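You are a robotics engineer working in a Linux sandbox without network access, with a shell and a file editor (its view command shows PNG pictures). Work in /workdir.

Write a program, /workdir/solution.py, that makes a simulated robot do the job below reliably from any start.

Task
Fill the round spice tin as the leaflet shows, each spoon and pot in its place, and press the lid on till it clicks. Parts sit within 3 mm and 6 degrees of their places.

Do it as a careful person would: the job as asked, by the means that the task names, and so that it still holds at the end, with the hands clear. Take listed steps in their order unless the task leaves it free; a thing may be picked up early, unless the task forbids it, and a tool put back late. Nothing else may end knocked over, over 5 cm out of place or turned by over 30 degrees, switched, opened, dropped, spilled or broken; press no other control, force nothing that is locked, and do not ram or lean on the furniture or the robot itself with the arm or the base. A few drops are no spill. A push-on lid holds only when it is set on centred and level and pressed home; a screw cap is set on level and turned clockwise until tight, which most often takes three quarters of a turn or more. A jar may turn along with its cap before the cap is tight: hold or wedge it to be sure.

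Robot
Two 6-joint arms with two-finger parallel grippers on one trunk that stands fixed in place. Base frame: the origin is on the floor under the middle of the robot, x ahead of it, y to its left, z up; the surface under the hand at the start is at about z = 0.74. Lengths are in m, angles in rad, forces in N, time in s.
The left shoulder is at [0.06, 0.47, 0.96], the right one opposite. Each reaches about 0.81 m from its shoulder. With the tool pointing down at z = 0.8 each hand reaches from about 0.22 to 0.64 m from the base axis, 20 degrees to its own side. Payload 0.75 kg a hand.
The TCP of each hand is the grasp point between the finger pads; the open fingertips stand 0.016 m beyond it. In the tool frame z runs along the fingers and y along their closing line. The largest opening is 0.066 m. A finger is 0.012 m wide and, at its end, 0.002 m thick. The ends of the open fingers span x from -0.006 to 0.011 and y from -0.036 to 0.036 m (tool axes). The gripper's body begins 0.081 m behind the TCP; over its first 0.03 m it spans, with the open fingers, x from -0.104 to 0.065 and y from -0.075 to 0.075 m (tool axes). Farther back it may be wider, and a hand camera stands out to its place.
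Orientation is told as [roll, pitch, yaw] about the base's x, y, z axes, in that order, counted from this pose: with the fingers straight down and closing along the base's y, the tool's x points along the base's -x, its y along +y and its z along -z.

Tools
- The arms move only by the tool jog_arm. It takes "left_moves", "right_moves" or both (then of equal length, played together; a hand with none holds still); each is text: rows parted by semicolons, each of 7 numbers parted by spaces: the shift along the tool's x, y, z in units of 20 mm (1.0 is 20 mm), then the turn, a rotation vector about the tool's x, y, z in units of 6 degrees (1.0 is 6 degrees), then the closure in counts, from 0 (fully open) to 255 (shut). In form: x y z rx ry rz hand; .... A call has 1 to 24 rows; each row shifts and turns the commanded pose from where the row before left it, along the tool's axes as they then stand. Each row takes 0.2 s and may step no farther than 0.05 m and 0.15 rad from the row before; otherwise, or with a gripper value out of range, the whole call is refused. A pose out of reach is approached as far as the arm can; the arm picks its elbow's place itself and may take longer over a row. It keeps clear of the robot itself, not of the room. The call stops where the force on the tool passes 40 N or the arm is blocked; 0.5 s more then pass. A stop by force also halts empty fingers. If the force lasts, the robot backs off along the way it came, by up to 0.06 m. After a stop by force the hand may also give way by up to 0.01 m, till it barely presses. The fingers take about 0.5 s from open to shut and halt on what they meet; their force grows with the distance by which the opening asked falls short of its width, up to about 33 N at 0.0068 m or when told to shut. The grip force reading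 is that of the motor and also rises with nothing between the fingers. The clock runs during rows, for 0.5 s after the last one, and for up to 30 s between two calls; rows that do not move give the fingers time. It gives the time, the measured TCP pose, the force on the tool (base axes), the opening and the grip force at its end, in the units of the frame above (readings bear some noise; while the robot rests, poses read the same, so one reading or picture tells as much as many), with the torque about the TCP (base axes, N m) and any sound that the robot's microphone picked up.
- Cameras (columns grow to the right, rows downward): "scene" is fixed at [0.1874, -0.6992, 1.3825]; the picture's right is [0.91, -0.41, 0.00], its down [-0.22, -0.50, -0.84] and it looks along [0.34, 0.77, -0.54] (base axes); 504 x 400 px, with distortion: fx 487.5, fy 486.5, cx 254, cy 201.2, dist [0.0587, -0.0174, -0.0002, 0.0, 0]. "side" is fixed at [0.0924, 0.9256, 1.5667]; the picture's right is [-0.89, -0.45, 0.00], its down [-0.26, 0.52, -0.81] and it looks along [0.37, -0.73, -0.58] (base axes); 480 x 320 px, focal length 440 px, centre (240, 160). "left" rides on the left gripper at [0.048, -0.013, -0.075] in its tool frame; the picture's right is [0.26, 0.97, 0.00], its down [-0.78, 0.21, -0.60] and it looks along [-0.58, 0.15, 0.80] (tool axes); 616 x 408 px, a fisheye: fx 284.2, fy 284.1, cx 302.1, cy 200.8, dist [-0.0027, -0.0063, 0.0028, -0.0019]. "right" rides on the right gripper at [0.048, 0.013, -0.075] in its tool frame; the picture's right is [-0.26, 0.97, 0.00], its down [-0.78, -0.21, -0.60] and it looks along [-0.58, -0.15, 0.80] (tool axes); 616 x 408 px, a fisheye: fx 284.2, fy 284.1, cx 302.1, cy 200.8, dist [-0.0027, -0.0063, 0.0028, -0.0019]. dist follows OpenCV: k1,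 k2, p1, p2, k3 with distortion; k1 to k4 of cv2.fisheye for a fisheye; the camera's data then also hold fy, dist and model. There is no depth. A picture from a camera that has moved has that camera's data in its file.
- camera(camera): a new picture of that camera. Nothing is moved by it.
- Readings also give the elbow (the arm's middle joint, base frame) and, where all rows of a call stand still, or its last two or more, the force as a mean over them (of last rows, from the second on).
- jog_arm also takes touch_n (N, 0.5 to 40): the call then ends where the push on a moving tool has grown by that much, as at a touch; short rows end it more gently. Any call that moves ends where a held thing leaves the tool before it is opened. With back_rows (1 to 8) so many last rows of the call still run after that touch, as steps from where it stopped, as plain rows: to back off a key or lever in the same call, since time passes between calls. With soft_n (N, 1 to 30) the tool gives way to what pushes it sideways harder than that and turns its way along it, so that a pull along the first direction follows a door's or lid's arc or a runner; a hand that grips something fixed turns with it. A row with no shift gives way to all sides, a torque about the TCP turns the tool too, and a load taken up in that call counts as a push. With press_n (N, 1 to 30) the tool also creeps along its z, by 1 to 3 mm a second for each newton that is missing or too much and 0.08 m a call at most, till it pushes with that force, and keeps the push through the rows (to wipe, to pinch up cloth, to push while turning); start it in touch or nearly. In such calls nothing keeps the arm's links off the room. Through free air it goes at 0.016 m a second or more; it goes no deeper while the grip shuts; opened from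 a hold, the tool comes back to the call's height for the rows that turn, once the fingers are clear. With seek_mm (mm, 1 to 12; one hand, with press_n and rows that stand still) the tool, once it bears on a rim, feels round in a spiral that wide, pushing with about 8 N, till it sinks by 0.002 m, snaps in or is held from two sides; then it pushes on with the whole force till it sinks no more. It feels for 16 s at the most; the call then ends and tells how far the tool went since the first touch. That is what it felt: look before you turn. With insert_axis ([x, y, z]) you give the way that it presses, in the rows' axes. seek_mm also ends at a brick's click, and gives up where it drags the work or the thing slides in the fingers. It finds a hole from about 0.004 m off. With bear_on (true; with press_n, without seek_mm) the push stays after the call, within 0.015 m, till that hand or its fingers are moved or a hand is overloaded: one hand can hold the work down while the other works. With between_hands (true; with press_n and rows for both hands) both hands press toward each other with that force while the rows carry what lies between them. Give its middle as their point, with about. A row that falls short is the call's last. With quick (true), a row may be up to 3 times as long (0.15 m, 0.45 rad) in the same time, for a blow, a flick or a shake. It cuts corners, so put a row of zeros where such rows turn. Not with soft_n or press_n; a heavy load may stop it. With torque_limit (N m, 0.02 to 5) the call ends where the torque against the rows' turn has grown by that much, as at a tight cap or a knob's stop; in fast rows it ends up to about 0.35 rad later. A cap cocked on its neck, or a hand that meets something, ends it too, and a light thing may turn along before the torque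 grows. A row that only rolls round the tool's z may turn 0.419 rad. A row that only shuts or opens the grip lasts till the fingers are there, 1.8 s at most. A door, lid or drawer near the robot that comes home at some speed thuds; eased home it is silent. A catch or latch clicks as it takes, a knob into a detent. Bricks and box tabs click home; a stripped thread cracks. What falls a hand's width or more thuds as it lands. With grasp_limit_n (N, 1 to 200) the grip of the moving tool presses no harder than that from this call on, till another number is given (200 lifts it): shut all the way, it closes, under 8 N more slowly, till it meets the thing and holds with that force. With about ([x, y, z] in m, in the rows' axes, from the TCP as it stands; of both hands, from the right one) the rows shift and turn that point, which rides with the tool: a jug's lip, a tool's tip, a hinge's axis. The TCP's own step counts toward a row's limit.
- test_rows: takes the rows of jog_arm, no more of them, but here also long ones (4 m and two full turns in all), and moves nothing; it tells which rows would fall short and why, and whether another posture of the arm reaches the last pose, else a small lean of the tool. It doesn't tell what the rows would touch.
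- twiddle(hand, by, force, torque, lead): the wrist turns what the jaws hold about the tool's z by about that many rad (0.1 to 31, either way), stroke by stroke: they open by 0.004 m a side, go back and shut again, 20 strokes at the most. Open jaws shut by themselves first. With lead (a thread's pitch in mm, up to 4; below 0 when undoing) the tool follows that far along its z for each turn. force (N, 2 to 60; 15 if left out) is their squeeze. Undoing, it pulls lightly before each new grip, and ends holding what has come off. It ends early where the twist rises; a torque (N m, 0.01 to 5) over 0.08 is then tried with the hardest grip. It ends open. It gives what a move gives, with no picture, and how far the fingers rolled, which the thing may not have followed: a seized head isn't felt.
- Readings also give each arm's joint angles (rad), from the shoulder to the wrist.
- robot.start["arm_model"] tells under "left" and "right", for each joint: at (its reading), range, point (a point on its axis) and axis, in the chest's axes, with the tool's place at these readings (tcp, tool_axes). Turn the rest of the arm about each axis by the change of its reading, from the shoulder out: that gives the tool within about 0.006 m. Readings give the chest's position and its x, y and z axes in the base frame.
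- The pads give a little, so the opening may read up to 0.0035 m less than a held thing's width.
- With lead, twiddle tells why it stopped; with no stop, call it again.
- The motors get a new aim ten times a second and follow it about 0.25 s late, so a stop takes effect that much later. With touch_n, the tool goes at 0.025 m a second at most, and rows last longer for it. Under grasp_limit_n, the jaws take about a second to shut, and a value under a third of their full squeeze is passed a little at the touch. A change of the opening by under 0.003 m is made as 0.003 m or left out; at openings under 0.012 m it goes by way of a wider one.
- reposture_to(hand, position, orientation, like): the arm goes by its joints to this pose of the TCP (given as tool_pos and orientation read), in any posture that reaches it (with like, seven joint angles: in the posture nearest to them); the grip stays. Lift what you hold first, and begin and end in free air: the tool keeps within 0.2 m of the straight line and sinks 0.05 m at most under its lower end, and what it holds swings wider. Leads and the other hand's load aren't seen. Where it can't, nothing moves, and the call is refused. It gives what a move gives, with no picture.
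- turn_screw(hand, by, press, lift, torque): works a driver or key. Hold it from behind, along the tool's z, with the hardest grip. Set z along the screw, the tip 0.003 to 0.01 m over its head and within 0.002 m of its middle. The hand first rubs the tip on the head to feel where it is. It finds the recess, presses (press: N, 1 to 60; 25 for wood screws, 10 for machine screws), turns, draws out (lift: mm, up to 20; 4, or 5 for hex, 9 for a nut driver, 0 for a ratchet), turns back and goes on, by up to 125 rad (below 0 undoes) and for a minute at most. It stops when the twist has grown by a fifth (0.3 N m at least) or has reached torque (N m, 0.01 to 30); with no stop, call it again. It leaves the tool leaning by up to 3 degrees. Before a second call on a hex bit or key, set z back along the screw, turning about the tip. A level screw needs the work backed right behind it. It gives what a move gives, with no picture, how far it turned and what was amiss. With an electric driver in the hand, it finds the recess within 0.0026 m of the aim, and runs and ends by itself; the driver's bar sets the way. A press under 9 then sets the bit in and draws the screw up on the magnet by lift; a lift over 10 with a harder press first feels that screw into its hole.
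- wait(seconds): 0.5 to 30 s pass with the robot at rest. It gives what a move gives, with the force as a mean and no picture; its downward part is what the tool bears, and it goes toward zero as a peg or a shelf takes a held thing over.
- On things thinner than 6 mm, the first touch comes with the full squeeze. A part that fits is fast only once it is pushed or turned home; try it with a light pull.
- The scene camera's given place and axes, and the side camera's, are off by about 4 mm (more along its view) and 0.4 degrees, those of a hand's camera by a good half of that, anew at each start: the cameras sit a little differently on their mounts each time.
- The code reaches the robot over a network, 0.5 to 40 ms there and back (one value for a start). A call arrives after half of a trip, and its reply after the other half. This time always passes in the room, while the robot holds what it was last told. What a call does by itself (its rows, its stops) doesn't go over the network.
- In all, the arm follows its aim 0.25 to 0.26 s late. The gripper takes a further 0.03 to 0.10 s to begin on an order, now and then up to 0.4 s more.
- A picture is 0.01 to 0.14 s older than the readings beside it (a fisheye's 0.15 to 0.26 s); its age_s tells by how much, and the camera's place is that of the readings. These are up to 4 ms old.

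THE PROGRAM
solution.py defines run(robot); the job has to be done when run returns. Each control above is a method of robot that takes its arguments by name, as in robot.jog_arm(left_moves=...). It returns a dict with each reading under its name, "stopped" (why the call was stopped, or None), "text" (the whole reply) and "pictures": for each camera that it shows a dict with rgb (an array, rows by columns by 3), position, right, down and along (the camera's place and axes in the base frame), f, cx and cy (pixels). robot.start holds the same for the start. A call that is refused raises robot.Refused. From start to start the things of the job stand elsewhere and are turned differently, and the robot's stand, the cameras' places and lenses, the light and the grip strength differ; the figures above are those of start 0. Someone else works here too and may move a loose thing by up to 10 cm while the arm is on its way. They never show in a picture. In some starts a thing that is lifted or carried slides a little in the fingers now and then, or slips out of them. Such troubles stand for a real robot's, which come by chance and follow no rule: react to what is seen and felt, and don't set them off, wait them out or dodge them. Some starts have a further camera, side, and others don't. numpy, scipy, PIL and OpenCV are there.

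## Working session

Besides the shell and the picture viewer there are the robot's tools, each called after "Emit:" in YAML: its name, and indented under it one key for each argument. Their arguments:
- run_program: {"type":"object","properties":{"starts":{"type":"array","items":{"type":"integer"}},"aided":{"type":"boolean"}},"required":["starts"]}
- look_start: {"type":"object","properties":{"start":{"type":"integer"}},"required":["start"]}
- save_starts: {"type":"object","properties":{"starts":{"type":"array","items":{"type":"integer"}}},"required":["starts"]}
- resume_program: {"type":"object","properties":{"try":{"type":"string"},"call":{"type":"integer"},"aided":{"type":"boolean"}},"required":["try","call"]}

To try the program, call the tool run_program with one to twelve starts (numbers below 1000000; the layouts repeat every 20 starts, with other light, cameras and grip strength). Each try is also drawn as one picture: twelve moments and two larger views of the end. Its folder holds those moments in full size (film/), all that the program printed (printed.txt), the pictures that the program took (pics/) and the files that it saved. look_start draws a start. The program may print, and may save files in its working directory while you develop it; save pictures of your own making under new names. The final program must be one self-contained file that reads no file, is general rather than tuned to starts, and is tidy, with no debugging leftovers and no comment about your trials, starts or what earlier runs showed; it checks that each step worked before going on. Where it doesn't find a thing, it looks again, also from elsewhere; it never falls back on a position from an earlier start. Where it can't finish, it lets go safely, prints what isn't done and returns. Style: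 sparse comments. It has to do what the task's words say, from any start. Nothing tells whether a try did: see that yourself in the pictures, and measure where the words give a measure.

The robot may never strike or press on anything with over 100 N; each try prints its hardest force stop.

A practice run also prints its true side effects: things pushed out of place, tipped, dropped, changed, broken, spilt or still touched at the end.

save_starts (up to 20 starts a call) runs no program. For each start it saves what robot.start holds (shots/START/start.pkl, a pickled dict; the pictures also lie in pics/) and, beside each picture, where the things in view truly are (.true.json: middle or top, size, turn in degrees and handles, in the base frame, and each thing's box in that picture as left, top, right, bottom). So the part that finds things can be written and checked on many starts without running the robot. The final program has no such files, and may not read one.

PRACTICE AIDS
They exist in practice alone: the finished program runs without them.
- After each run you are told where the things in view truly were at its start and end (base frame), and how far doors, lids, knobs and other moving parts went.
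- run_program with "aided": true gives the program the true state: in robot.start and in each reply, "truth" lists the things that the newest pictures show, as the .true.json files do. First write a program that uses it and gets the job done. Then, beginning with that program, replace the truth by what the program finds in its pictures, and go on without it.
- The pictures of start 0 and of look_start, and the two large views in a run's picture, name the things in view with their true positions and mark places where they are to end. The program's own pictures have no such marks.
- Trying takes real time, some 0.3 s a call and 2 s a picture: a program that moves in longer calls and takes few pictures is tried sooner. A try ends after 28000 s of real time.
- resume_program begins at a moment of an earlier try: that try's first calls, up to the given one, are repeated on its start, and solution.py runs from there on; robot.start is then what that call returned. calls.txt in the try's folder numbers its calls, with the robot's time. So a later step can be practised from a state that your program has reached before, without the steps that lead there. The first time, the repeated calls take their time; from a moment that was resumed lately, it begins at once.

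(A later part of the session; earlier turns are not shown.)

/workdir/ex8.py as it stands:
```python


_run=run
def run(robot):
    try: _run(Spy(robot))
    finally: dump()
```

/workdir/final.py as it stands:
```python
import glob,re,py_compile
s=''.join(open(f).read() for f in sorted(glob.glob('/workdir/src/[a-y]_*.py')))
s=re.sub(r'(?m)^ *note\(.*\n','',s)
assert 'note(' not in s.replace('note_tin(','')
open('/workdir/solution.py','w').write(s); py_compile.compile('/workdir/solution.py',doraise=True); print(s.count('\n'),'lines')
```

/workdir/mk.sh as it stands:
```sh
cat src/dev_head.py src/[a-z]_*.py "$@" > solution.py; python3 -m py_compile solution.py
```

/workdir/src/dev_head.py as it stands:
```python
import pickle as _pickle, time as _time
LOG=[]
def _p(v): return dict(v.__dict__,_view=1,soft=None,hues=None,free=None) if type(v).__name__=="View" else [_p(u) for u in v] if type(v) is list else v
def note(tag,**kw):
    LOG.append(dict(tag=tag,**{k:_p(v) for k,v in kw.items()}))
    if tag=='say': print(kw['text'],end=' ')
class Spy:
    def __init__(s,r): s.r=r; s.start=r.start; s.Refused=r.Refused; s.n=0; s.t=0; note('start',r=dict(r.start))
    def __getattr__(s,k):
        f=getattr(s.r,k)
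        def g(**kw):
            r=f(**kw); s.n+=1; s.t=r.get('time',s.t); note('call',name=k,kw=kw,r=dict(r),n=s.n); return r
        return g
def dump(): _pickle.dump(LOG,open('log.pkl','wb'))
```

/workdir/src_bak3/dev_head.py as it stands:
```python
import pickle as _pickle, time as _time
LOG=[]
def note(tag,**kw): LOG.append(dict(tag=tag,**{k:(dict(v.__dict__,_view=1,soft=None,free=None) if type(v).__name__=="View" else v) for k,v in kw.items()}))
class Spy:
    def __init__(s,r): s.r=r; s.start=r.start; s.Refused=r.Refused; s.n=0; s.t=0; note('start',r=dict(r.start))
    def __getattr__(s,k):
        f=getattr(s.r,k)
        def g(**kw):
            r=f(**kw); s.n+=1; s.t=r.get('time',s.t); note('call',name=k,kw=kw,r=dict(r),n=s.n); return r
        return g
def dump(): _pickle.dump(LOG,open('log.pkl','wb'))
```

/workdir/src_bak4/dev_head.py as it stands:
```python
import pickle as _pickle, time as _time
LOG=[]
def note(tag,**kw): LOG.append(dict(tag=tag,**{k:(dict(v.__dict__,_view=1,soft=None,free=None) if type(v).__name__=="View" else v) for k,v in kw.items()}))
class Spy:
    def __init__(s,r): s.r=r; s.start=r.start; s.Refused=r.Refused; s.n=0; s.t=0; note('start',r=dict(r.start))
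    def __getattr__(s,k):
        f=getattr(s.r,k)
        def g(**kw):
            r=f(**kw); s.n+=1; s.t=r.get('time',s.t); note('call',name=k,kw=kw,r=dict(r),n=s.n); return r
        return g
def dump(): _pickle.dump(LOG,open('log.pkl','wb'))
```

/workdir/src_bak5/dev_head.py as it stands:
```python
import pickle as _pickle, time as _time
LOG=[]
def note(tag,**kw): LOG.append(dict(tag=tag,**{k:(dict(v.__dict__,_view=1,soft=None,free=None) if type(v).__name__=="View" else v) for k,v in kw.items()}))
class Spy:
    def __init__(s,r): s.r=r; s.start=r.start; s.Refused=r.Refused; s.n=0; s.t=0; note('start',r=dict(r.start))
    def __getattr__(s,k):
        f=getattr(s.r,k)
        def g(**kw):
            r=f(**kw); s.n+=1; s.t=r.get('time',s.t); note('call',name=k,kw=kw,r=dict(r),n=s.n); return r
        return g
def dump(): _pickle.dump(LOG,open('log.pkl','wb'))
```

```bash
cd /workdir && sed -n 290,560p src/g_job.py
```

```text
    def check_grip(self):
        name = self.load.name
        if not self.holds():
            raise Trouble("the %s has slipped out" % name)

    def close_on(self, thing, plan, see, force=200, height=0.003):
        """Grips the thing, whose pose see(views, thing) keeps up to date."""
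        def aim(rise):
            return frame(apply(thing.pose, plan.point) + rise * UP, plan.start[:3, :3]) @ frame(-plan.pad)

        arm = plan.arm
        arm.closure = closure_for(plan.width + GAPE)
        self.shunned.append(plan.start)
        self.go(arm, aim(HOVER))
        see([arm.look()], thing)
        arm.settle(aim(0.035), plan.pad, within=0.001, height=0.004, turn=rad(2))
        arm.slide(apply(thing.pose, plan.point)[2] - apply(arm.pose, plan.pad)[2], plan.pad, 0.06)
        see([arm.look()], thing)
        arm.settle(aim(0), plan.pad, within=0.001, height=height, turn=rad(4))
        arm.grip(0, rows=5 if force > 8 else 12, grasp_limit_n=force)
        thing.seated = False
        held = inv(arm.pose) @ thing.gripped(arm.pose, arm.opening)
        note('gripped', name=thing.name, opening=arm.opening, held=held)
        if not thing.thickness - 0.007 < arm.opening < plan.width + 0.005:
            raise Trouble("the %s was not gripped" % thing.name)
        self.shunned.pop()
        self.load, self.source = thing, arm.pose
        self.held = shifted(held, [0, -apply(held, plan.point)[1], 0])

    def let_go(self):
        """Opens and rises."""
        arm, thing = self.working, self.load
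        thing.pose = arm.pose @ self.held
        arm.grip(max(thing.release, arm.opening + 0.008), rows=4)
        self.load = None
        arm.slide(0.035, thing.pad, 0.06)

    def draw_rest(self, other):
        """Where the other spoon is hard to reach, draws their rest a little nearer by the spoon in the hand."""
        arm, apart = self.working, (self.load.pose - other.pose)[:3, 3] * [1, 1, 0]
        plan = best_grip(self.arms, self.scene(self.load, other), other, self.tin @ other.place)
        if norm(apart) < 0.08 and (not plan or plan.merit < -8.5):
            arm.slide(0.005, self.held[:3, 3])
            arm.move(shifted(arm.pose, 0.03 * unit(apart)), speed=0.03)
            self.source, other.pose = shifted(self.source, 0.03 * unit(apart)), shifted(other.pose, 0.03 * unit(apart))
            self.rest = [spot + 0.03 * unit(apart) for spot in self.rest]
            note('msg', text='drew the rest')

    def put(self):
        """Takes the load to its place, lets go and sees whether it sits."""
        arm, thing = self.working, self.load
        place = thing.place @ upright(np.zeros(3), best_turn(arm, self.scene(thing), thing, self.held, self.tin @ thing.place))
        usual = self.tin @ place @ inv(self.held)

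        def aim(height, ahead=0.0):
            return hand_for(arm, self.held, shifted(tin @ place, height * UP + ahead * heading(azimuth_of(usual))), usual)

        def height():
            return (arm.pose @ self.held)[2, 3] - (tin @ place)[2, 3]

        def slide_to(level, speed=0.04, learn=True):
            arm.slide(level - height(), self.held[:3, 3], speed, learn)

        arm.slide(0.025, self.held[:3, 3], 0.06)
        over = arm.raised(usual, CLEAR_HEIGHT + thing.grip_height + 0.025 * (thing is self.lid))
        arm.swing(*carry_path(arm, arm.pose, self.sight_of_tin(arm, over), over[2, 3]))
        tin = self.see_held() if thing.round else self.see_tin(arm.look())
        arm.swing(arm.raised(aim(0), over[2, 3]))
        arm.move(aim(thing.entry + 0.02, 0.003), speed=0.08)
        if not thing.round:
            self.watch(apply(tin @ place, thing.entry * UP))
        for ahead in (0, 0, -0.002, 0.002, -0.0035, 0.0035):
            tin = self.see_held()
            arm.settle(aim(thing.entry + 0.018, ahead), self.held[:3, 3], within=0.001, height=0.004, turn=rad(1.5))
            slide_to(thing.entry + 0.006)
            arm.settle(aim(thing.entry + 0.006, ahead), self.held[:3, 3], within=0.0006, height=0.003, turn=rad(5))
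            slide_to(max(thing.entry - 0.01, thing.drop), 0.025, False)
            tin = self.see_held(free=False)
            mouth = apply(inv(tin @ place) @ arm.pose @ self.held, (thing.entry - height()) * UP)
            note('down', name=thing.name, miss=np.r_[mouth[:2], height()], lean=lean_of(arm.pose @ self.held))
            if height() < thing.entry - 0.006 and norm(mouth[:2]) < 0.0035:
                break
            slide_to(thing.entry + 0.02, learn=False)
        else:
            raise Trouble("the %s did not go in" % thing.name)
        if height() > thing.drop + 0.002:
            slide_to(thing.drop, 0.025, False)
        self.end_watch()
        self.let_go()
        if isinstance(thing, Pot):
            self.see_seated([arm.look()], thing)
        if not thing.seated:
            self.inspect([thing])

    def square_up(self, spoon):
        """Turns a spoon in its socket by pinching its bowl, and rights it by bringing the bowl over the socket."""
        yaw = yaw_of(spoon.pose) + np.clip(wrap(yaw_of(self.tin) - yaw_of(spoon.pose)), -rad(48), rad(48))
        plan = best_pinch(self.arms, self.scene(spoon), spoon, upright((self.tin @ spoon.place)[:3, 3], yaw))
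        if not plan:
            raise Trouble("no grip was found to turn the spoon")
        self.close_on(spoon, plan, self.see_seated, force=5, height=0.0015)
        arm = plan.arm
        miss = (self.tin @ spoon.place)[:3, 3] - apply(arm.pose @ self.held, plan.point)
        note('msg', text='miss %s' % (1e3 * miss[:2]).round(1))
        arm.settle(shifted(arm.pose, miss * [1, 1, 0]), plan.pad, within=0.0007, height=0.002, turn=rad(2))
        self.let_go()
        self.inspect([spoon])

    def take_spoon(self, spoon, plan):
        """Turns the spoon to face the fingers first and holds it upright, since a canted one carries its rest along."""
        arm, foot = plan.arm, None
        if abs(spoon.spin(azimuth_of(plan.start) - yaw_of(spoon.pose))) > rad(15):
            self.close_on(spoon, plan, self.see_loose, force=5)
            foot = apply(spoon.pose, plan.point) - plan.point
            self.let_go()
        self.close_on(spoon, plan, self.see_loose)
        if foot is not None:
            stem = unit(apply(arm.pose @ self.held, plan.point) - foot)
            note('msg', text='stem %s' % (deg(stem[:2]).round(1),))
            goal = frame(foot, rot(np.cross(stem, UP))) @ frame(-foot) @ arm.pose
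            arm.settle(goal, apply(inv(arm.pose), foot), within=0.0015, height=0.003, turn=rad(2.5))
        for other in self.things:
            if not other.round and other is not spoon and other.pose is not None and stands(other.pose) and not self.placed(other):
                self.draw_rest(other)

    def relay(self, thing, plan):
        """Moves a thing to a free spot, from where it is easier to put in its place."""
        self.close_on(thing, plan, self.see_loose)
        self.set_down(plan.end)
        thing.pose = thing.laid_flat(thing.pose)

    def fetch(self, thing):
        """Picks the thing up, or brings it nearer to that."""
        if thing.pose is None:
            raise Trouble("the %s was not found" % thing.name)
        scene, pot, fallen = self.scene(thing), isinstance(thing, Pot), not stands(thing.pose)
        plan = None if pot and fallen else best_grip(self.arms, scene, thing, self.tin @ thing.place)
        awkward = not plan or pot and plan.merit < -4.5 and thing.tries == 1
        detour = best_relay(self.arms, scene, thing) if awkward and thing is not self.lid else None
        if detour:
            self.relay(thing, detour)
        elif not plan:
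            raise Trouble("no grip was found for the %s" % thing.name)
        elif thing.round or fallen:
            self.close_on(thing, plan, self.see_loose)
        else:
            self.take_spoon(thing, plan)

    def press_lid(self):
        """Presses the knob with the shut fingertips till the lid snaps home."""
        def aim(arm, height):
            top = apply(self.lid.pose, (KNOB_HEIGHT + height) * UP)
            return hand_pose(top, arm.bearing(top)) @ frame(-FINGERTIP)

        arm = max(self.arms, key=lambda arm: min(arm.slack(aim(arm, 0)), 0.15) + 0.01 * (arm is self.working))
        arm.closure = closure_for(MAX_OPENING)
        self.go(arm, aim(arm, 0.04))
        self.lid.seated = False
        if not self.see_seated([arm.look()], self.lid):
            raise Trouble("the lid is not where it was")
        arm.grip(0, rows=4)
        arm.settle(aim(arm, 0.025), FINGERTIP, within=0.0015, height=0.005, turn=rad(3))
        arm.slide(aim(arm, 0.005)[2, 3] - arm.pose[2, 3], FINGERTIP)
        arm.press(lambda: self.snapped)
        arm.press(lambda: False, arm.reply[arm.name + "_force"][2] + 3)
        arm.send([arm.joints_of(shifted(arm.read, 0.035 * UP))] * 2)
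        self.lid.seated = self.snapped

    def set_down(self, T):
        """Carries the load to where the hand has this pose, and lets go."""
        arm, foot = self.working, self.held[:3, 3]
        height = max(arm.pose[2, 3], CLEAR_HEIGHT + 0.04)
        arm.slide(min(height - arm.pose[2, 3], 0.025), foot, 0.06)
        arm.swing(*carry_path(arm, arm.pose, T, height))
        arm.move(shifted(T, 0.035 * UP), speed=0.08)
        arm.settle(shifted(T, 0.03 * UP), foot, within=0.0015, height=0.004, turn=rad(3))
        arm.slide(T[2, 3] + 0.001 - arm.pose[2, 3], foot, learn=False)
        self.check_grip()
        self.let_go()

    def come_clear(self):
        """Takes the hands up from whatever they are at."""
        self.end_watch()
        arm = self.working
        if arm:
            arm.take(self.robot.wait(seconds=1.5))
            if not self.holds() and arm.closure == closure_for(0) and arm.opening > 0.002:
                arm.grip(arm.opening + 0.012, rows=4)
            if arm.pose[2, 3] < CLEAR_HEIGHT + 0.02:
                arm.slide(0.04, np.zeros(3), learn=False)

    def recover(self, give_up_load):
        self.come_clear()
        if self.holds() and give_up_load:
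            self.set_down(self.source)
        if not self.load:
            for arm in self.arms:
                arm.closure = closure_for(MAX_OPENING)
        if self.tin is not None:
            self.refind_tin(self.working if self.load else self.right)
            if not self.load:
                self.survey()

    # the whole

    @property
    def snapped(self):
        return any(word in arm.sounds for arm in self.arms for word in ("snap", "click"))

    def pending(self):
        """The first thing of the leaflet that still needs work; a spoon that stays askew in its socket is left so."""
        return next((thing for thing in self.things
                     if not thing.seated and (thing.round or thing.tries < 14 or not self.placed(thing))), None)

    def covered(self):
        return self.lid.pose is None or norm((self.lid.pose - self.tin)[:2, 3]) < 1.9 * TIN_RADIUS

    def advance(self):
        """The next step of the leaflet, or a correction."""
        if self.tin is None:
            self.calibrate()
            return self.survey()
        if self.pending() is self.lid and not self.load and not self.covered():
            self.inspect(self.things[:-1])
        thing = self.load or self.pending()
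        if thing is None:
            return self.press_lid()
        thing.tries += 1
        if not thing.round and self.placed(thing):
            self.square_up(thing)
        elif not self.load:
            self.fetch(thing)
        if self.load:
            self.put()
        note('say', text=thing.name[:2] + '-+'[int(thing.seated)])

    def work(self):
        self.wake()
        troubles, in_a_row = 0, 0
        for _ in range(90):
            if self.snapped or troubles > 30 or in_a_row > 6 or max(thing.tries for thing in self.things) > 16:
                break
            try:
                if in_a_row:
                    self.recover(in_a_row > 2)
                self.advance()
                in_a_row = 0
            except (Trouble, self.robot.Refused) as trouble:
                print("Trying again:", trouble)
                note('msg', text=str(trouble))
                troubles, in_a_row = troubles + 1, in_a_row + 1

    def leave(self):
        """Lets go of any load where it was taken, and takes the hands away."""
        for step in (self.come_clear, lambda: self.holds() and self.set_down(self.source), lambda: self.working and self.park(self.working)):
            try:
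                step()
            except (Trouble, self.robot.Refused) as trouble:
                print("While leaving:", trouble)

    def report(self):
        undone = ["the %s is not in its place" % thing.name for thing in self.things if not thing.seated]
        undone += ["the lid is not pressed home"] * (not self.snapped)
        print("Not done: " + "; ".join(undone) if undone else "The tin is filled and its lid has clicked home.")
```

```bash
cd /workdir && cat an75.py an77.py judge.py && cp -r src src_bak6 && python3 final.py && (time python3 an75.py p 0 40) 2>&1 | tail -20
```

```text
from an58 import *
def chain(arms,tin,things,ground,rest,th):
    out=''
    for k in range(4):
        sc=Scene(tin,[t for t in things if t is not th],rest,ground); pot=isinstance(th,Pot); fallen=not stands(th.pose)
        p=None if pot and fallen else best_grip(arms,sc,th,tin@th.place)
        if p: return out+' D%s%.1f(%d>%d)'%(p.arm.name[0],p.merit,deg(tilt_of(p.start)),deg(tilt_of(p.end)))
        p=best_relay(arms,sc,th)
        if not p: return out+' NONE'
        T=p.end@inv(p.start)@th.pose; out+=' R%s%.1f(%d>%d l%d)'%(p.arm.name[0],p.merit,deg(tilt_of(p.start)),deg(tilt_of(p.end)),deg(lean_of(T))); th.pose=th.laid_flat(T)
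    return out+' LOOP'
def body(th): return apply(th.pose,np.vstack([circle(np.array([x,y,z]),r,12)[0] for x,y,r,top in th.solids for z in np.linspace(0,top,4)]))
if __name__=='__main__':
  kind=sys.argv[1]; rng=np.random.default_rng(1)
  for s in range(int(sys.argv[2]),20,int(sys.argv[3])):
    arms,tin,things,ground=setup(s); feet=[t.pose[:3,3]-.008*UP for t in things[:2] if t.pose is not None]
    rest=np.mean(feet,0)+np.linspace(-.04,.04,5)[:,None]*unit(feet[0]-feet[1]) if len(feet)==2 else []
    i=0 if kind[0]=='s' else rng.integers(2,9); th=things[i]
    if th.pose is None: continue
    for t in things[:i]: t.pose=tin@t.place
    home=th.pose[:3,3].copy(); sc=Scene(tin,[t for t in things if t is not th],rest,ground); intin=kind[-1]=='t'
    for _ in range(5000):
        p=(tin@th.place)[:3,3]+rng.normal(0,.03,3) if intin else home+rng.uniform()*(tin[:3,3]-home)+rng.normal(0,.03,3)
        lean=rad(90) if not intin else rad(rng.choice([34,63,72,90,107,180])) if i else rad(rng.choice([77,90,105]))
        th.pose=shifted(th.resting(rot(rng.uniform(0,6.3)*UP)@rot([lean,0,0]),p),intin*rng.uniform(.003,.015)*UP)
        if sc.clearance(body(th),intin)>-.001 and intin==(norm((th.pose-tin)[:2,3])<.1): break
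    else: continue
    t0=time.time(); print(s,th.name[:4],(100*th.pose[:2,3]).round(),'l%d dir %d'%(deg(lean),deg(np.arctan2(th.pose[1,2],th.pose[0,2]))),chain(arms,tin,things,ground,rest,th),'%ds'%(time.time()-t0),flush=True)
# redo logged searches
from lv import *
R={}
lab.note=lambda t,**k:R.update({t:k})
np.set_printoptions(precision=0)
for d in sys.argv[1:]:
    L=load(d); TR=[]; n=0
    for i,e in enumerate(L):
        if e['tag']=='call' and e['r'].get('truth'): TR=e['r']['truth']
        if e['tag']=='survey': V=e['views']
        if e['tag']=='calib': tin=e['tin']
        if e['tag']=='search' and 'pot' in e['name'] and n<3:
            n+=1; P=[x for x in L[i:] if x['tag']=='found'][0]['poses']; T=leaflet()
            for t,p in zip(T,P.values()): t.pose=p
            th=[t for t in T if t.name==e['name']][0]; th.pose=None
            for v in V: v.screens=[t.screen for t in T if t.pose is not None]
            th.search(V,tin); F=sorted(R['search']['found'],key=lambda f:-f[0]); b=F[0][1]
            F=[F[0]]+[f for f in F if f[1][:3,2]@b[:3,2]<.7][:1]
            print(d[-2:],e['name'][:5],' ;; '.join('%.2f l%d yaw %d %s'%(s,deg(lean_of(U)),deg(yaw_of(U)),tru(TR,e['name'],U)) for s,U in F),flush=True)
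    del L
from lab import *
np.set_printoptions(precision=1)
for d in sorted(glob.glob('runs/%s*'%sys.argv[1])):
    d=d[5:]; L=load(d); TR=[e['r']['truth'] for e in L if e['tag']=='call' and e['r'].get('truth')]
    TR=[T for T in TR if sum(t['name']=='spice spoon' for t in T)==2 and any(t['name']=='spice tin' for t in T)][-1]
    tin=[t for t in TR if t['name']=='spice tin'][0]; T=upright([*tin['centre'][:2],TABLE],rad(tin['yaw'])); out=''
    for t in TR:
        if t['name']=='spice spoon':
            p=apply(inv(T),t['centre']); out+=' sp %.1fmm y%d t%d'%(1e3*norm(SOCKETS[:,:2]-p[:2],axis=1).min(),t['yaw']-tin['yaw'],t['tilt'])
    P=[(1e3*norm(RINGS[:,:2]-apply(inv(T),t['centre'])[:2],axis=1).min(),t['tilt']) for t in TR if t['name'].endswith(' pot')]
    print(d,out,'pots',np.max(P,0),[e['text'] for e in L if e['tag']=='msg' and e['text'][:4] in('stem','tin ')])
1872 lines
0 chil [47.  4.] l90 dir -118  Rl-4.1(31>7 l90) Rl-0.8(-24>56 l10) Dr-3.8(27>28) 6s

real	0m7.635s
user	0m6.890s
sys	0m0.463s
```

Emit:
run_program:
  starts: [56,57]

```text
start 56: the program ran to its end; ended at 1157 s after 692 calls; force stops 0; side effects: none; picture: runs/028_start56/film.png
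truly, at the start (base frame, m): spice tin middle [0.414, -0.117, 0.762], turned -95.0 degrees; salt pot middle [0.412, 0.113, 0.767], turned 85.0 degrees; chilli pot middle [0.486, 0.053, 0.767], turned 87.0 degrees; turmeric pot middle [0.317, 0.116, 0.767], turned 73.0 degrees; cardamom pot middle [0.333, 0.034, 0.767], turned 96.0 degrees; cumin pot middle [0.565, 0.138, 0.767], turned 101.0 degrees; pepper pot middle [0.411, 0.035, 0.767], turned 85.0 degrees; coriander pot middle [0.486, 0.141, 0.767], turned 88.0 degrees; spice spoon middle [0.67, 0.12, 0.779], turned -76.0 degrees; spice spoon middle [0.687, 0.052, 0.779], turned -76.0 degrees; spice tin lid middle [0.657, -0.114, 0.772], turned 99.0 degrees; kulfi cone middle [0.426, -0.319, 0.764], turned -90.0 degrees; cone lid middle [0.317, -0.33, 0.75], turned 90.0 degrees; mister pump middle [0.409, 0.215, 0.817], turned -90.0 degrees; cone rest middle [0.425, -0.355, 0.746], turned -90.0 degrees; kulfi cone middle [0.426, -0.391, 0.764], turned -90.0 degrees
truly, at the end (base frame, m): spice tin middle [0.361, -0.121, 0.762], turned -94.0 degrees; salt pot middle [0.361, -0.121, 0.771], turned -60.0 degrees; chilli pot middle [0.356, -0.186, 0.771], turned -176.0 degrees; turmeric pot middle [0.415, -0.156, 0.771], turned -80.0 degrees; cardamom pot middle [0.418, -0.092, 0.771], turned -8.0 degrees; cumin pot middle [0.365, -0.057, 0.771], turned -24.0 degrees; pepper pot middle [0.306, -0.084, 0.771], turned 122.0 degrees; coriander pot middle [0.303, -0.149, 0.771], turned -110.0 degrees; spice spoon middle [0.318, -0.185, 0.775], turned -96.0 degrees; spice spoon middle [0.284, -0.116, 0.775], turned -97.0 degrees; spice tin lid middle [0.361, -0.121, 0.806], turned 35.0 degrees; mister pump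 middle [0.409, 0.215, 0.817], turned -90.0 degrees; mister bottle middle [0.39, 0.362, 0.81], turned -90.0 degrees; spray button middle [0.33, 0.288, 0.756], turned -90.0 degrees; kulfi cone middle [0.426, -0.319, 0.764], turned -90.0 degrees; cone lid middle [0.317, -0.33, 0.75], turned 90.0 degrees
Trying again: the tin was moved
The tin is filled and its lid has clicked home.

start 57: the program ran to its end; ended at 1416 s after 846 calls; force stops 0; side effects: none; picture: runs/028_start57/film.png
truly, at the start (base frame, m): spice tin middle [0.38, -0.112, 0.762], turned -98.0 degrees; salt pot middle [0.412, 0.151, 0.767], turned 93.0 degrees; chilli pot middle [0.489, 0.045, 0.767], turned 92.0 degrees; turmeric pot middle [0.32, 0.128, 0.767], turned 115.0 degrees; cardamom pot middle [0.316, 0.05, 0.767], turned 88.0 degrees; cumin pot middle [0.557, 0.13, 0.767], turned 105.0 degrees; pepper pot middle [0.393, 0.051, 0.767], turned 90.0 degrees; coriander pot middle [0.485, 0.125, 0.767], turned 90.0 degrees; spice spoon middle [0.667, 0.107, 0.779], turned -99.0 degrees; spice spoon middle [0.657, 0.038, 0.779], turned -99.0 degrees; spice tin lid middle [0.632, -0.113, 0.772], turned 88.0 degrees; mister pump middle [0.409, 0.215, 0.817], turned -90.0 degrees; mister cap middle [0.33, 0.225, 0.765], turned 90.0 degrees; mister collar middle [0.41, 0.28, 0.76], turned 90.0 degrees; spray button middle [0.33, 0.288, 0.756], turned -90.0 degrees; mister bottle middle [0.39, 0.362, 0.81], turned -90.0 degrees
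truly, at the end (base frame, m): spice tin middle [0.381, -0.112, 0.762], turned -100.0 degrees; salt pot middle [0.382, -0.111, 0.771], turned -48.0 degrees; chilli pot middle [0.37, -0.175, 0.771], turned 3.0 degrees; turmeric pot middle [0.431, -0.153, 0.771], turned -43.0 degrees; cardamom pot middle [0.442, -0.089, 0.771], turned -31.0 degrees; cumin pot middle [0.392, -0.047, 0.771], turned -24.0 degrees; pepper pot middle [0.332, -0.07, 0.771], turned 59.0 degrees; coriander pot middle [0.321, -0.134, 0.771], turned 84.0 degrees; spice spoon middle [0.332, -0.172, 0.775], turned -99.0 degrees; spice spoon middle [0.305, -0.098, 0.775], turned -101.0 degrees; spice tin lid middle [0.381, -0.112, 0.806], turned 28.0 degrees; mister pump middle [0.409, 0.215, 0.817], turned -90.0 degrees; mister bottle middle [0.39, 0.362, 0.81], turned -90.0 degrees; spray button middle [0.33, 0.288, 0.756], turned -90.0 degrees; kulfi cone middle [0.426, -0.319, 0.764], turned -90.0 degrees; cone lid middle [0.317, -0.33, 0.75], turned 90.0 degrees
Trying again: the spoon was not gripped
Trying again: the spoon was not gripped
Trying again: the spoon was not gripped
The tin is filled and its lid has clicked home.
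```

```bash
cd /workdir && ls runs/028_start57 && cat runs/028_start57/printed.txt && head -c 1500 runs/028_start57/calls.txt && ls runs/028_start57/pics | wc -l && cat lv.py lab.py
```

```text
calls.txt
film
film.png
pics
printed.txt
solution.py
Trying again: the spoon was not gripped
Trying again: the spoon was not gripped
Trying again: the spoon was not gripped
The tin is filled and its lid has clicked home.
1 0.8 s reposture_to
2 4.7 s jog_arm
3 5.5 s reposture_to
4 9.0 s jog_arm
5 13.5 s jog_arm
6 14.6 s wait
7 14.6 s camera
8 16.9 s jog_arm
9 17.9 s wait
10 17.9 s camera
11 21.2 s jog_arm
12 22.3 s wait
13 22.3 s camera
14 26.2 s jog_arm
15 27.2 s wait
16 27.2 s camera
17 29.9 s jog_arm
18 30.9 s wait
19 31.0 s camera
20 34.7 s jog_arm
21 35.7 s wait
22 35.7 s camera
23 41.0 s jog_arm
24 42.3 s jog_arm
25 43.4 s wait
26 43.4 s camera
27 47.9 s jog_arm
28 48.9 s wait
29 48.9 s camera
30 51.6 s jog_arm
31 52.6 s wait
32 52.6 s camera
33 55.2 s jog_arm
34 56.2 s wait
35 56.2 s camera
36 60.1 s jog_arm
37 61.1 s wait
38 61.1 s camera
39 65.2 s jog_arm
40 66.2 s wait
41 66.2 s camera
42 71.5 s jog_arm
43 75.8 s jog_arm
44 76.8 s wait
45 76.8 s camera
46 83.3 s jog_arm
47 84.4 s jog_arm
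48 89.8 s jog_arm
49 91.5 s jog_arm
50 92.5 s wait
51 92.5 s camera
52 95.7 s jog_arm
53 96.7 s wait
54 96.7 s camera
55 100.4 s jog_arm
56 101.5 s wait
57 101.5 s camera
58 105.2 s jog_arm
59 106.2 s wait
60 106.2 s camera
61 110.1 s jog_arm
62 111.1 s wait
63 111.1 s camera
64 114.9 s jog_arm
65 115.9 s wait
66 115.9 s camera
67 119.4 s jog_arm
68 120.4 s wait
69 120.4 s camera
70 125.5 s jog_arm
71 126.6 s wait
72 126.6 s camera
73 132.7 s jog_arm
74 134.6 s jog_arm
75 139.7 s jog_arm
76 140.7 s wait
77 140.7 s camera
78 143.7 s jog_arm
79 144.7 s wait
80 144.7 s camera
81 148.8 s jog_arm
82 149.8 s wait
83 149.8 s camera
84 151.9 s jog_arm
85 152.9 s wait
86 152.9 s camera
87 154.8 s jog_arm
88 1360
# usage: lv.py run [text from to] | [pic i j k ...]
from lab import *
import lab
lab.note=lambda *a,**k:0
def tru(TR,name,T):
    c=apply(T,[0,0,{'spoon':.031,'lid':.032,'spice tin':.022}.get(name,.027)]); t=[t for t in TR if t['name'].endswith(name)]
    if not t: return ''
    t=min(t,key=lambda t:norm(c-t['centre'])); return '| err %s yaw %d tilt %d'%((c-t['centre'])*1e3,t['yaw'],t['tilt'])
def txt(L,a=0,b=10**9,calls=False):
    n=0; TR=[]; np.set_printoptions(precision=1)
    for i,e in enumerate(L):
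        t=e['tag']
        if t=='call': n=e['n']
        if t=='call' and e['r'].get('truth'): TR=e['r']['truth']
        if not a<=i<b: continue
        P=lambda T:'%s yaw %.0f lean %.1f'%(T[:3,3]*1e3,deg(yaw_of(T)),deg(lean_of(T)))
        if t=='call':
            r=e['r']
            if calls or r.get('stopped') or 'sound' in r.get('text','').lower() or 'hear' in r.get('text',''):
                h='left' if 'left_moves' in e['kw'] else 'right'
                print(i,'#',n,e['name'],h,round(r.get('time',0),1),r.get('stopped'),np.array(r.get(h+'_tool_pos',0))*1e3,np.array(r.get(h+'_force',0)),r.get(h+'_opening'),[r[k] for k in r if 'sound' in k])
        elif t=='fit': print(i,'#',n,'fit',e['name'],'%.2f/%d n%d'%(e['share'],e['count'],e['n']),P(e['T']),'d',(e['T'][:3,3]-e['guess'][:3,3])*1e3,tru(TR,e['name'],e['T']))
        elif t=="tin" and (calls or e["share"]<.5): print(i,'#',n,'tin','%.2f/%d'%(e['share'],e['count']),P(e['T']),tru(TR,'spice tin',e['T']))
        elif t=='plan': print(i,'#',n,'PLAN',e['name'],e['h'],'merit %.1f tilt %.0f az %.0f -> %.0f tilt %.0f'%(e['merit'],deg(tilt_of(e['start'])),deg(azimuth_of(e['start'])),deg(azimuth_of(e['end'])),deg(tilt_of(e['end']))))
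        elif t=='gripped': print(i,'#',n,'gripped',e['opening'])
        elif t=='down': print(i,'#',n,'down',e['miss']*1e3,'lean %.1f'%deg(e['lean']))
        elif t=='sits': print(i,'#',n,'SITS',e['name'],e['miss'][:3]*1e3,deg(e['miss'][3:]))
        elif t=='calib': print(i,'#',n,'calib',P(e['tin']),np.abs(e['misses']).mean(0))
        elif t=='search': print(i,'#',n,'SEARCH',e['name'],'%.2f'%e['merit'],P(e['T']),tru(TR,e['name'],e['T']))
        elif t=='msg': print(i,'#',n,'MSG',e['text'])
def pic(L,idx,out='v/a.png',cols=3):
    ims=[]
    for i in idx:
        e=L[i]; v=e['v']
        if e['tag'] in('fit','search'):
            th=[t for t in leaflet() if t.name==e['name']][0]; T=e['T']
            r={'spoon':(77,51),'lid':(308,204)}.get(th.name,(154,102)); im,d=big(v,v.project(apply(T,th.grip_point*(.65 if th.name=='spoon' else 1))),r,308/r[0],.75); O=th.outline(T)
        else: im,d=big(v,s=1,g=.75); T=e.get('T'); O=tin_outline
        if T is not None:
            for p,_,_ in O(apply(inv(T),v.eye)):
                if len(p): d(v.project(apply(T,p)),(255,0,255),1)
        cv2.putText(im,str(i),(5,20),0,.7,(255,255,0),2); ims.append(im)
    mont(ims,out,min(cols,len(ims)))
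if __name__=='__main__':
    L=load(sys.argv[1]); m=sys.argv[2] if len(sys.argv)>2 else 't'; a=[int(x) for x in sys.argv[3:]]
    if m=='p': pic(L,a)
    else: txt(L,*a,calls=m=='c')
import pickle, glob, sys, os, numpy as np, cv2
from show import *
np.set_printoptions(precision=2,suppress=True,linewidth=170)
for f in sorted(glob.glob('/workdir/src/[a-z]_*.py')): exec(compile(open(f).read(),f,'exec'))
class U(pickle.Unpickler):
    def find_class(s,m,n):
        if not m.startswith(('numpy','builtins','collections','copyreg')) and n in globals(): return globals()[n]
        return super().find_class(m,n)
def load(d): return U(open(glob.glob(f'/workdir/runs/{d}/log.pkl')[0],'rb')).load()
def gam(im,g=0.7): return (255*(im/255.)**g).astype(np.uint8)
def load(d):
    L=pickle.load(open(glob.glob(f'/workdir/runs/{d}/log.pkl')[0],'rb'))
    for e in L:
        for k,v in e.items():
            e[k]=unp(v)
    return L
def unp(v):
    if type(v) is list: return [unp(u) for u in v]
    if isinstance(v,dict) and '_view' in v:
        o=View.__new__(View); o.__dict__.update(v); o.hues={}; o.soft=cv2.GaussianBlur(o.rgb.astype(np.float32),(0,0),0.7); fixfree(o); return o
    return v

def fixfree(o):
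    if o.free is None or o.free.ndim==2:
        f=np.zeros(o.rgb.shape[:2],np.uint8); f[4:-4,4:-4]=1; f&=cv2.circle(np.zeros_like(f),tuple(int(c) for c in o.centre),300,1,-1)
        o.free=np.dstack([f]+[o.beside_finger(s) for s in (1,-1)])
def note(*a,**k): pass
class FR:
    def __init__(s,st): s.start=st
def big(v,c=None,r=None,s=3,g=0.7):
    H,W=v.rgb.shape[:2]
    if c is None: x0,y0,x1,y1=0,0,W,H
    else:
        rx,ry=(r,r) if np.isscalar(r) else r
        x0=int(np.clip(c[0]-rx,0,W-2*rx)); y0=int(np.clip(c[1]-ry,0,H-2*ry)); x1,y1=x0+2*rx,y0+2*ry
    im=cv2.resize(gam(v.rgb[y0:y1,x0:x1],g),None,fx=s,fy=s,interpolation=cv2.INTER_CUBIC)
    def dots(px,col=(255,0,0),rr=1):
        for p in np.reshape(px,(-1,2)):
            if np.abs(p).max()<1e4: cv2.circle(im,tuple(int(round(t*16)) for t in (p-[x0,y0]+.5)*s-.5),int(rr*16),col,-1,cv2.LINE_AA,4)
    return im,dots

def recal(d):
    """redo the calibration of a logged run; its views get poses in the true frame"""
    from truth import truth
    L=load(d); s=int(d.split('start')[1])%20; st=L[0]['r']; arms={h:Arm(FR(st),h) for h in('left','right')}
    tin=[e for e in L if e['tag']=='calib'][0]['tin']; S=[]
    for e in L:
        if e['tag']=='cal':
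            a=arms[e['h']]; a.mount=e['v'].mount; f=find_tin(e['v'],tin[:3,3],.16)
            if f: f.pose=turned_like(f.pose,tin); S.append((a,e['v'],f))
    tin,m=fit_errors(list(arms.values()),S,tin); tr={}
    for t in truth(s): tr.setdefault(t['name'],[]).append(t)
    t=tr['spice tin'][0]; T0=upright([*t['centre'][:2],TABLE],rad(t['yaw']))
    for e in L:
        if 'v' in e and 'h' in e: e['v'].tool=T0@inv(tin)@arms[e['h']].pose_at(e['v'].q)
    return L,tr,T0,m
def D9():
    D=pickle.load(open('/workdir/D9.pkl','rb')); out={}
    for s,(V,tr,T0) in D.items():
        W=[]
        for k,h,d in V:
            o=View.__new__(View); o.__dict__.update(d); fixfree(o); W.append((k,h,o))
        out[s]=(W,tr,T0)
    return out
```

View /workdir/runs/028_start57/film.png

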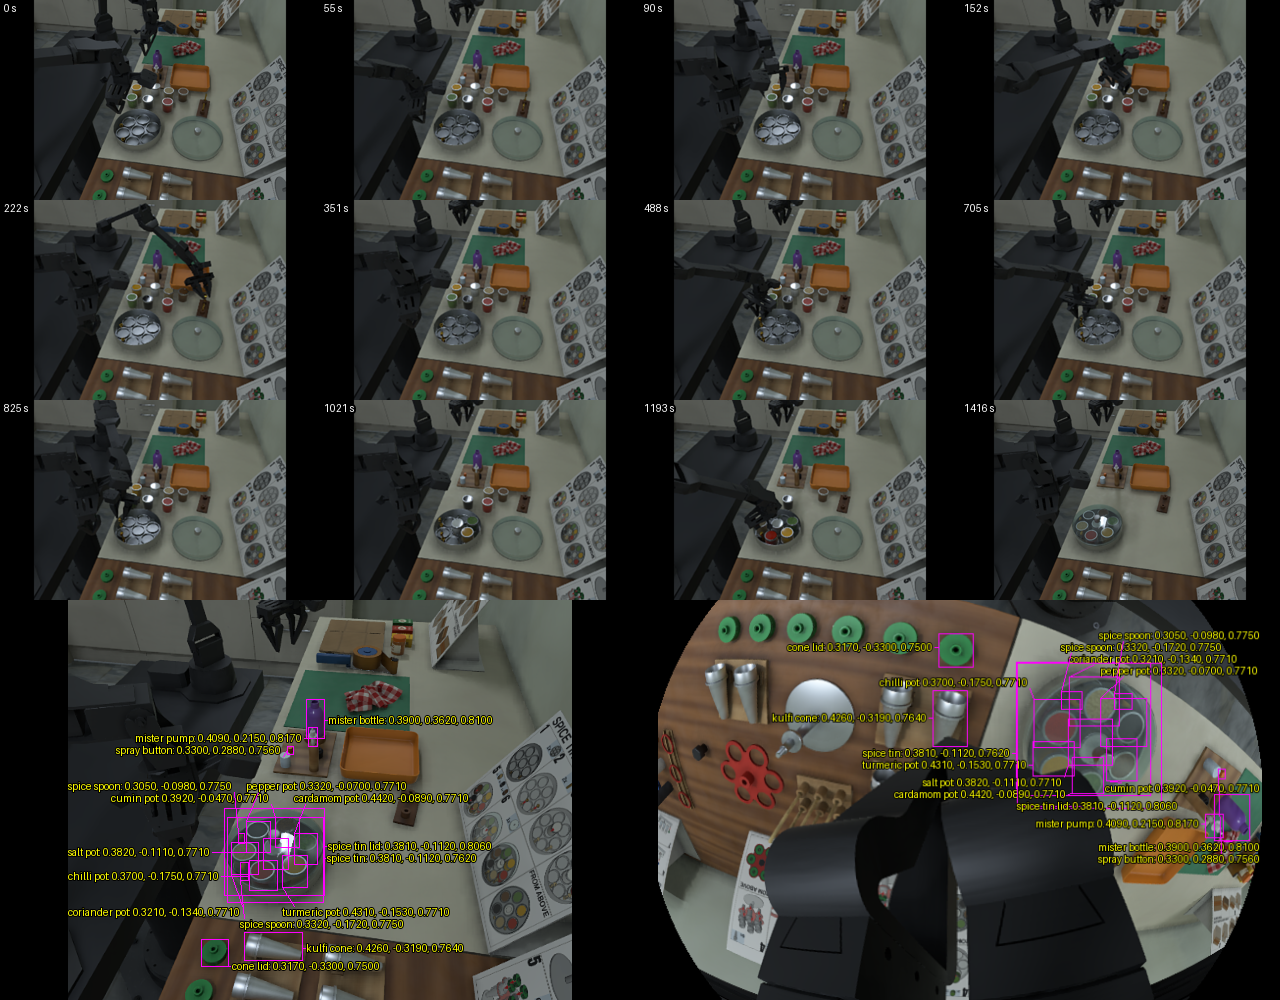

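```bash
cd /workdir && sh mk.sh ex8.py && df -h /workdir | tail -1 && du -sh runs
```

```text
/dev/vda        252G  9.7G   72G  12% /
7.3G	runs
```

Emit:
run_program:
  starts: [57]
  aided: true

```text
start 57: the program ran to its end; ended at 2313 s after 1499 calls; force stops 0; side effects: none; picture: runs/029_start57/film.png
truly, at the start (base frame, m): spice tin middle [0.38, -0.112, 0.762], turned -98.0 degrees; salt pot middle [0.412, 0.151, 0.767], turned 93.0 degrees; chilli pot middle [0.489, 0.045, 0.767], turned 92.0 degrees; turmeric pot middle [0.32, 0.128, 0.767], turned 115.0 degrees; cardamom pot middle [0.316, 0.05, 0.767], turned 88.0 degrees; cumin pot middle [0.557, 0.13, 0.767], turned 105.0 degrees; pepper pot middle [0.393, 0.051, 0.767], turned 90.0 degrees; coriander pot middle [0.485, 0.125, 0.767], turned 90.0 degrees; spice spoon middle [0.667, 0.107, 0.779], turned -99.0 degrees; spice spoon middle [0.657, 0.038, 0.779], turned -99.0 degrees; spice tin lid middle [0.632, -0.113, 0.772], turned 88.0 degrees; mister pump middle [0.409, 0.215, 0.817], turned -90.0 degrees; mister cap middle [0.33, 0.225, 0.765], turned 90.0 degrees; mister collar middle [0.41, 0.28, 0.76], turned 90.0 degrees; spray button middle [0.33, 0.288, 0.756], turned -90.0 degrees; mister bottle middle [0.39, 0.362, 0.81], turned -90.0 degrees
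truly, at the end (base frame, m): spice tin middle [0.382, -0.12, 0.762], turned -94.0 degrees; salt pot middle [0.383, -0.119, 0.771], turned -43.0 degrees; chilli pot middle [0.377, -0.184, 0.771], turned 5.0 degrees; turmeric pot middle [0.435, -0.156, 0.771], turned -38.0 degrees; cardamom pot middle [0.44, -0.091, 0.771], turned -24.0 degrees; cumin pot middle [0.557, 0.13, 0.767], turned 105.0 degrees; pepper pot middle [0.393, 0.051, 0.767], turned 90.0 degrees; coriander pot middle [0.559, 0.028, 0.767], turned -15.0 degrees; spice spoon middle [0.34, -0.186, 0.775], turned -110.0 degrees; spice spoon middle [0.303, -0.113, 0.775], turned -90.0 degrees; spice tin lid middle [0.632, -0.113, 0.772], turned 88.0 degrees; mister pump middle [0.409, 0.215, 0.817], turned -90.0 degrees; mister bottle middle [0.39, 0.362, 0.81], turned -90.0 degrees; spray button middle [0.33, 0.288, 0.756], turned -90.0 degrees; mister cap middle [0.33, 0.225, 0.765], turned 90.0 degrees; cone lid middle [0.317, -0.33, 0.75], turned 90.0 degrees
sp- sp+ sp- sp- Trying again: the spoon was not gripped
Trying again: the left arm was stopped: stopped in row 2 (left hand): the held thing left the tool; the commanded pose is now the measured one
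Trying again: the spoon was not gripped
sp+ sa+ ca+ tu+ ch- ch+ co- Trying again: the coriander pot is not where it was
Trying again: the coriander pot did not go in
Trying again: the coriander pot did not go in
Trying again: the coriander pot did not go in
Trying again: the coriander pot did not go in
Trying again: the coriander pot did not go in
Trying again: the coriander pot did not go in
Not done: the coriander pot is not in its place; the pepper pot is not in its place; the cumin pot is not in its place; the lid is not in its place; the lid is not pressed home
```

```bash
cd /workdir && python3 lv.py 029_start57 t > v/t.txt; wc -l v/t.txt; grep -n "MSG\|PLAN\|gripped\|SITS\|stopped" v/t.txt | cut -c1-190 | head -120
```

```text
432 v/t.txt
1:98 # 77 MSG tin again [0.  0.  0.5]
24:156 # 109 PLAN spoon left merit -6.8 tilt 60 az -56 -> -104 tilt 60
27:169 # 119 gripped 0.0076
30:183 # 130 gripped 0.0058
31:184 # 130 MSG stem [ 2.4 -3.3]
32:186 # 131 PLAN spoon left merit -8.9 tilt 52 az -31 -> -123 tilt 52
33:189 # 133 MSG drew the rest
34:190 # 133 MSG turn 10 merit -3.8 az -94
40:241 # 171 SITS spoon [0.5 0.1 0.7] [-0.2  0.1  8.1]
41:243 # 171 PLAN square right merit -1.0 tilt 0 az 82 -> 82 tilt 0
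43:249 # 174 SITS spoon [0.7 0.4 0. ] [-0.7  1.4 13.9]
45:258 # 180 SITS spoon [0.4 0.5 0. ] [-1.   0.6 10. ]
46:260 # 181 gripped 0.0077
47:261 # 181 MSG miss [-0.9 -0.9]
49:282 # 197 SITS spoon [-0.3  0.   0.9] [-0.2  0.  -1.1]
50:284 # 197 PLAN spoon left merit -8.8 tilt 48 az -21 -> -123 tilt 48
53:299 # 209 gripped 0.0149
54:300 # 209 MSG turn 250 merit -5.0 az -127
59:349 # 245 SITS spoon [0.  0.3 1.1] [  -0.2    1.2 -103.1]
60:351 # 245 PLAN square right merit -0.7 tilt 0 az 27 -> 27 tilt 0
62:357 # 248 SITS spoon [0.3 0.1 0.1] [  -0.6   -0.  -104.3]
64:365 # 253 SITS spoon [0.5 0.8 0. ] [   0.2    1.5 -104.4]
65:367 # 254 gripped 0.007
66:368 # 254 MSG miss [-1.   0.1]
68:388 # 269 SITS spoon [0.2 0.2 1.1] [  0.3  -1.2 -73.1]
69:390 # 269 PLAN square right merit -1.1 tilt 0 az 57 -> 57 tilt 0
71:396 # 272 SITS spoon [0.  0.5 0. ] [ -0.4  -0.3 -72. ]
73:403 # 276 SITS spoon [-0.1  0.2 -0. ] [ -0.6  -0.6 -71.3]
74:408 # 280 gripped 0.0
75:409 # 280 MSG the spoon was not gripped
85:461 # 317 PLAN square left merit -4.5 tilt 28 az -121 -> -121 tilt 28
87:468 # 321 SITS spoon [-0.1 -2.5  0.2] [  4.4   1.6 -33.1]
89:475 # 325 SITS spoon [-0.5 -3.6  0.5] [  6.3   0.3 -32.3]
90:479 # 328 gripped 0.0072
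91:480 # 328 MSG miss [0.1 7. ]
92:488 # 336 jog_arm left 567.2 stopped in row 2 (left hand): the held thing left the tool; the commanded pose is now the measured one [ 304.3 -100.9  814.7] [-3.   4.1 -0.3] 0.0 []
93:489 # 336 MSG the left arm was stopped: stopped in row 2 (left hand): the held thing left the tool; the commanded pose is now the measured one
110:550 # 375 PLAN square right merit -2.9 tilt 0 az 82 -> 82 tilt 0
112:558 # 380 SITS spoon [ 0.3 -2.8 -0.3] [  5.   3. -48.]
114:565 # 384 SITS spoon [ 0.9 -2.4 -0.3] [  3.6   2.6 -27.1]
115:569 # 387 gripped 0.0
116:570 # 387 MSG the spoon was not gripped
126:622 # 424 PLAN square right merit -3.5 tilt 0 az -98 -> -98 tilt 0
128:631 # 430 SITS spoon [-0.1  0.  -0. ] [ 0.1  0.2 -4.7]
130:639 # 435 SITS spoon [0.  0.1 0.1] [-0.2 -0.2 -4.2]
131:641 # 436 gripped 0.0074
132:642 # 436 MSG miss [ 0. -0.]
134:660 # 449 SITS spoon [-1.5  0.2  1.4] [-0.4 -3.2 -0.6]
135:662 # 449 PLAN salt pot left merit -1.1 tilt 40 az 60 -> -78 tilt 40
138:680 # 464 gripped 0.0488
139:681 # 464 MSG turn 320 merit -0.2 az -79
145:717 # 490 SITS salt pot [ 0.3  0.3 -0.1] [ -0.8  -0.4 -41.8]
146:719 # 490 PLAN cardamom pot right merit -1.5 tilt 28 az 140 -> 22 tilt 28
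149:735 # 503 gripped 0.0486
150:736 # 503 MSG turn 340 merit -0.1 az 25
156:766 # 523 SITS cardamom pot [-1.   0.7  1. ] [  0.5  -0.3 -18.9]
157:768 # 523 PLAN turmeric pot right merit -2.6 tilt 32 az 90 -> -58 tilt 32
160:782 # 534 gripped 0.049
161:783 # 534 MSG turn 300 merit -0.6 az -65
167:818 # 559 SITS turmeric pot [-0.2 -0.2  0.6] [ -0.8  -0.1 -60.4]
168:820 # 559 PLAN chilli pot right merit -4.8 tilt 36 az 50 -> -37 tilt 36
169:821 # 559 PLAN relay left merit -4.4 tilt 24 az -50 -> -50 tilt 24
172:836 # 571 gripped 0.0488
173:845 # 578 PLAN chilli pot right merit -3.9 tilt 28 az 50 -> -57 tilt 28
176:860 # 590 gripped 0.0486
177:861 # 590 MSG turn 40 merit -3.4 az -38
183:892 # 611 SITS chilli pot [-0.1  0.3 -0.2] [ 0.1 -0.4 38.9]
184:894 # 611 PLAN coriander pot left merit -4.7 tilt 36 az 30 -> -97 tilt 36
185:895 # 611 PLAN relay left merit -4.7 tilt 32 az 40 -> -60 tilt 32
188:912 # 625 gripped 0.0488
189:922 # 633 PLAN coriander pot right merit -4.0 tilt 28 az 47 -> 153 tilt 28
191:930 # 639 MSG the coriander pot is not where it was
205:986 # 676 PLAN coriander pot left merit -4.2 tilt 48 az -17 -> -117 tilt 48
208:998 # 685 gripped 0.0484
209:999 # 685 MSG turn 80 merit -3.5 az -118
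235:1122 # 775 MSG the coriander pot did not go in
243:1141 # 783 MSG turn 80 merit -3.6 az -117
267:1258 # 867 MSG the coriander pot did not go in
277:1321 # 915 PLAN coriander pot left merit -4.3 tilt 48 az -10 -> -117 tilt 48
280:1334 # 925 gripped 0.0484
281:1335 # 925 MSG turn 0 merit -5.1 az -111
305:1440 # 997 MSG the coriander pot did not go in
318:1506 # 1045 PLAN coriander pot left merit -4.3 tilt 48 az -10 -> -116 tilt 48
321:1521 # 1057 gripped 0.0488
322:1522 # 1057 MSG turn 0 merit -4.0 az -112
345:1647 # 1149 MSG the coriander pot did not go in
358:1714 # 1198 PLAN coriander pot left merit -4.4 tilt 48 az -10 -> -115 tilt 48
361:1729 # 1210 gripped 0.0486
362:1730 # 1210 MSG turn 350 merit -4.7 az -117
388:1870 # 1317 MSG the coriander pot did not go in
401:1937 # 1366 PLAN coriander pot left merit -4.5 tilt 48 az -10 -> -115 tilt 48
404:1955 # 1381 gripped 0.0484
405:1956 # 1381 MSG turn 350 merit -4.7 az -116
432:2093 # 1485 MSG the coriander pot did not go in
```

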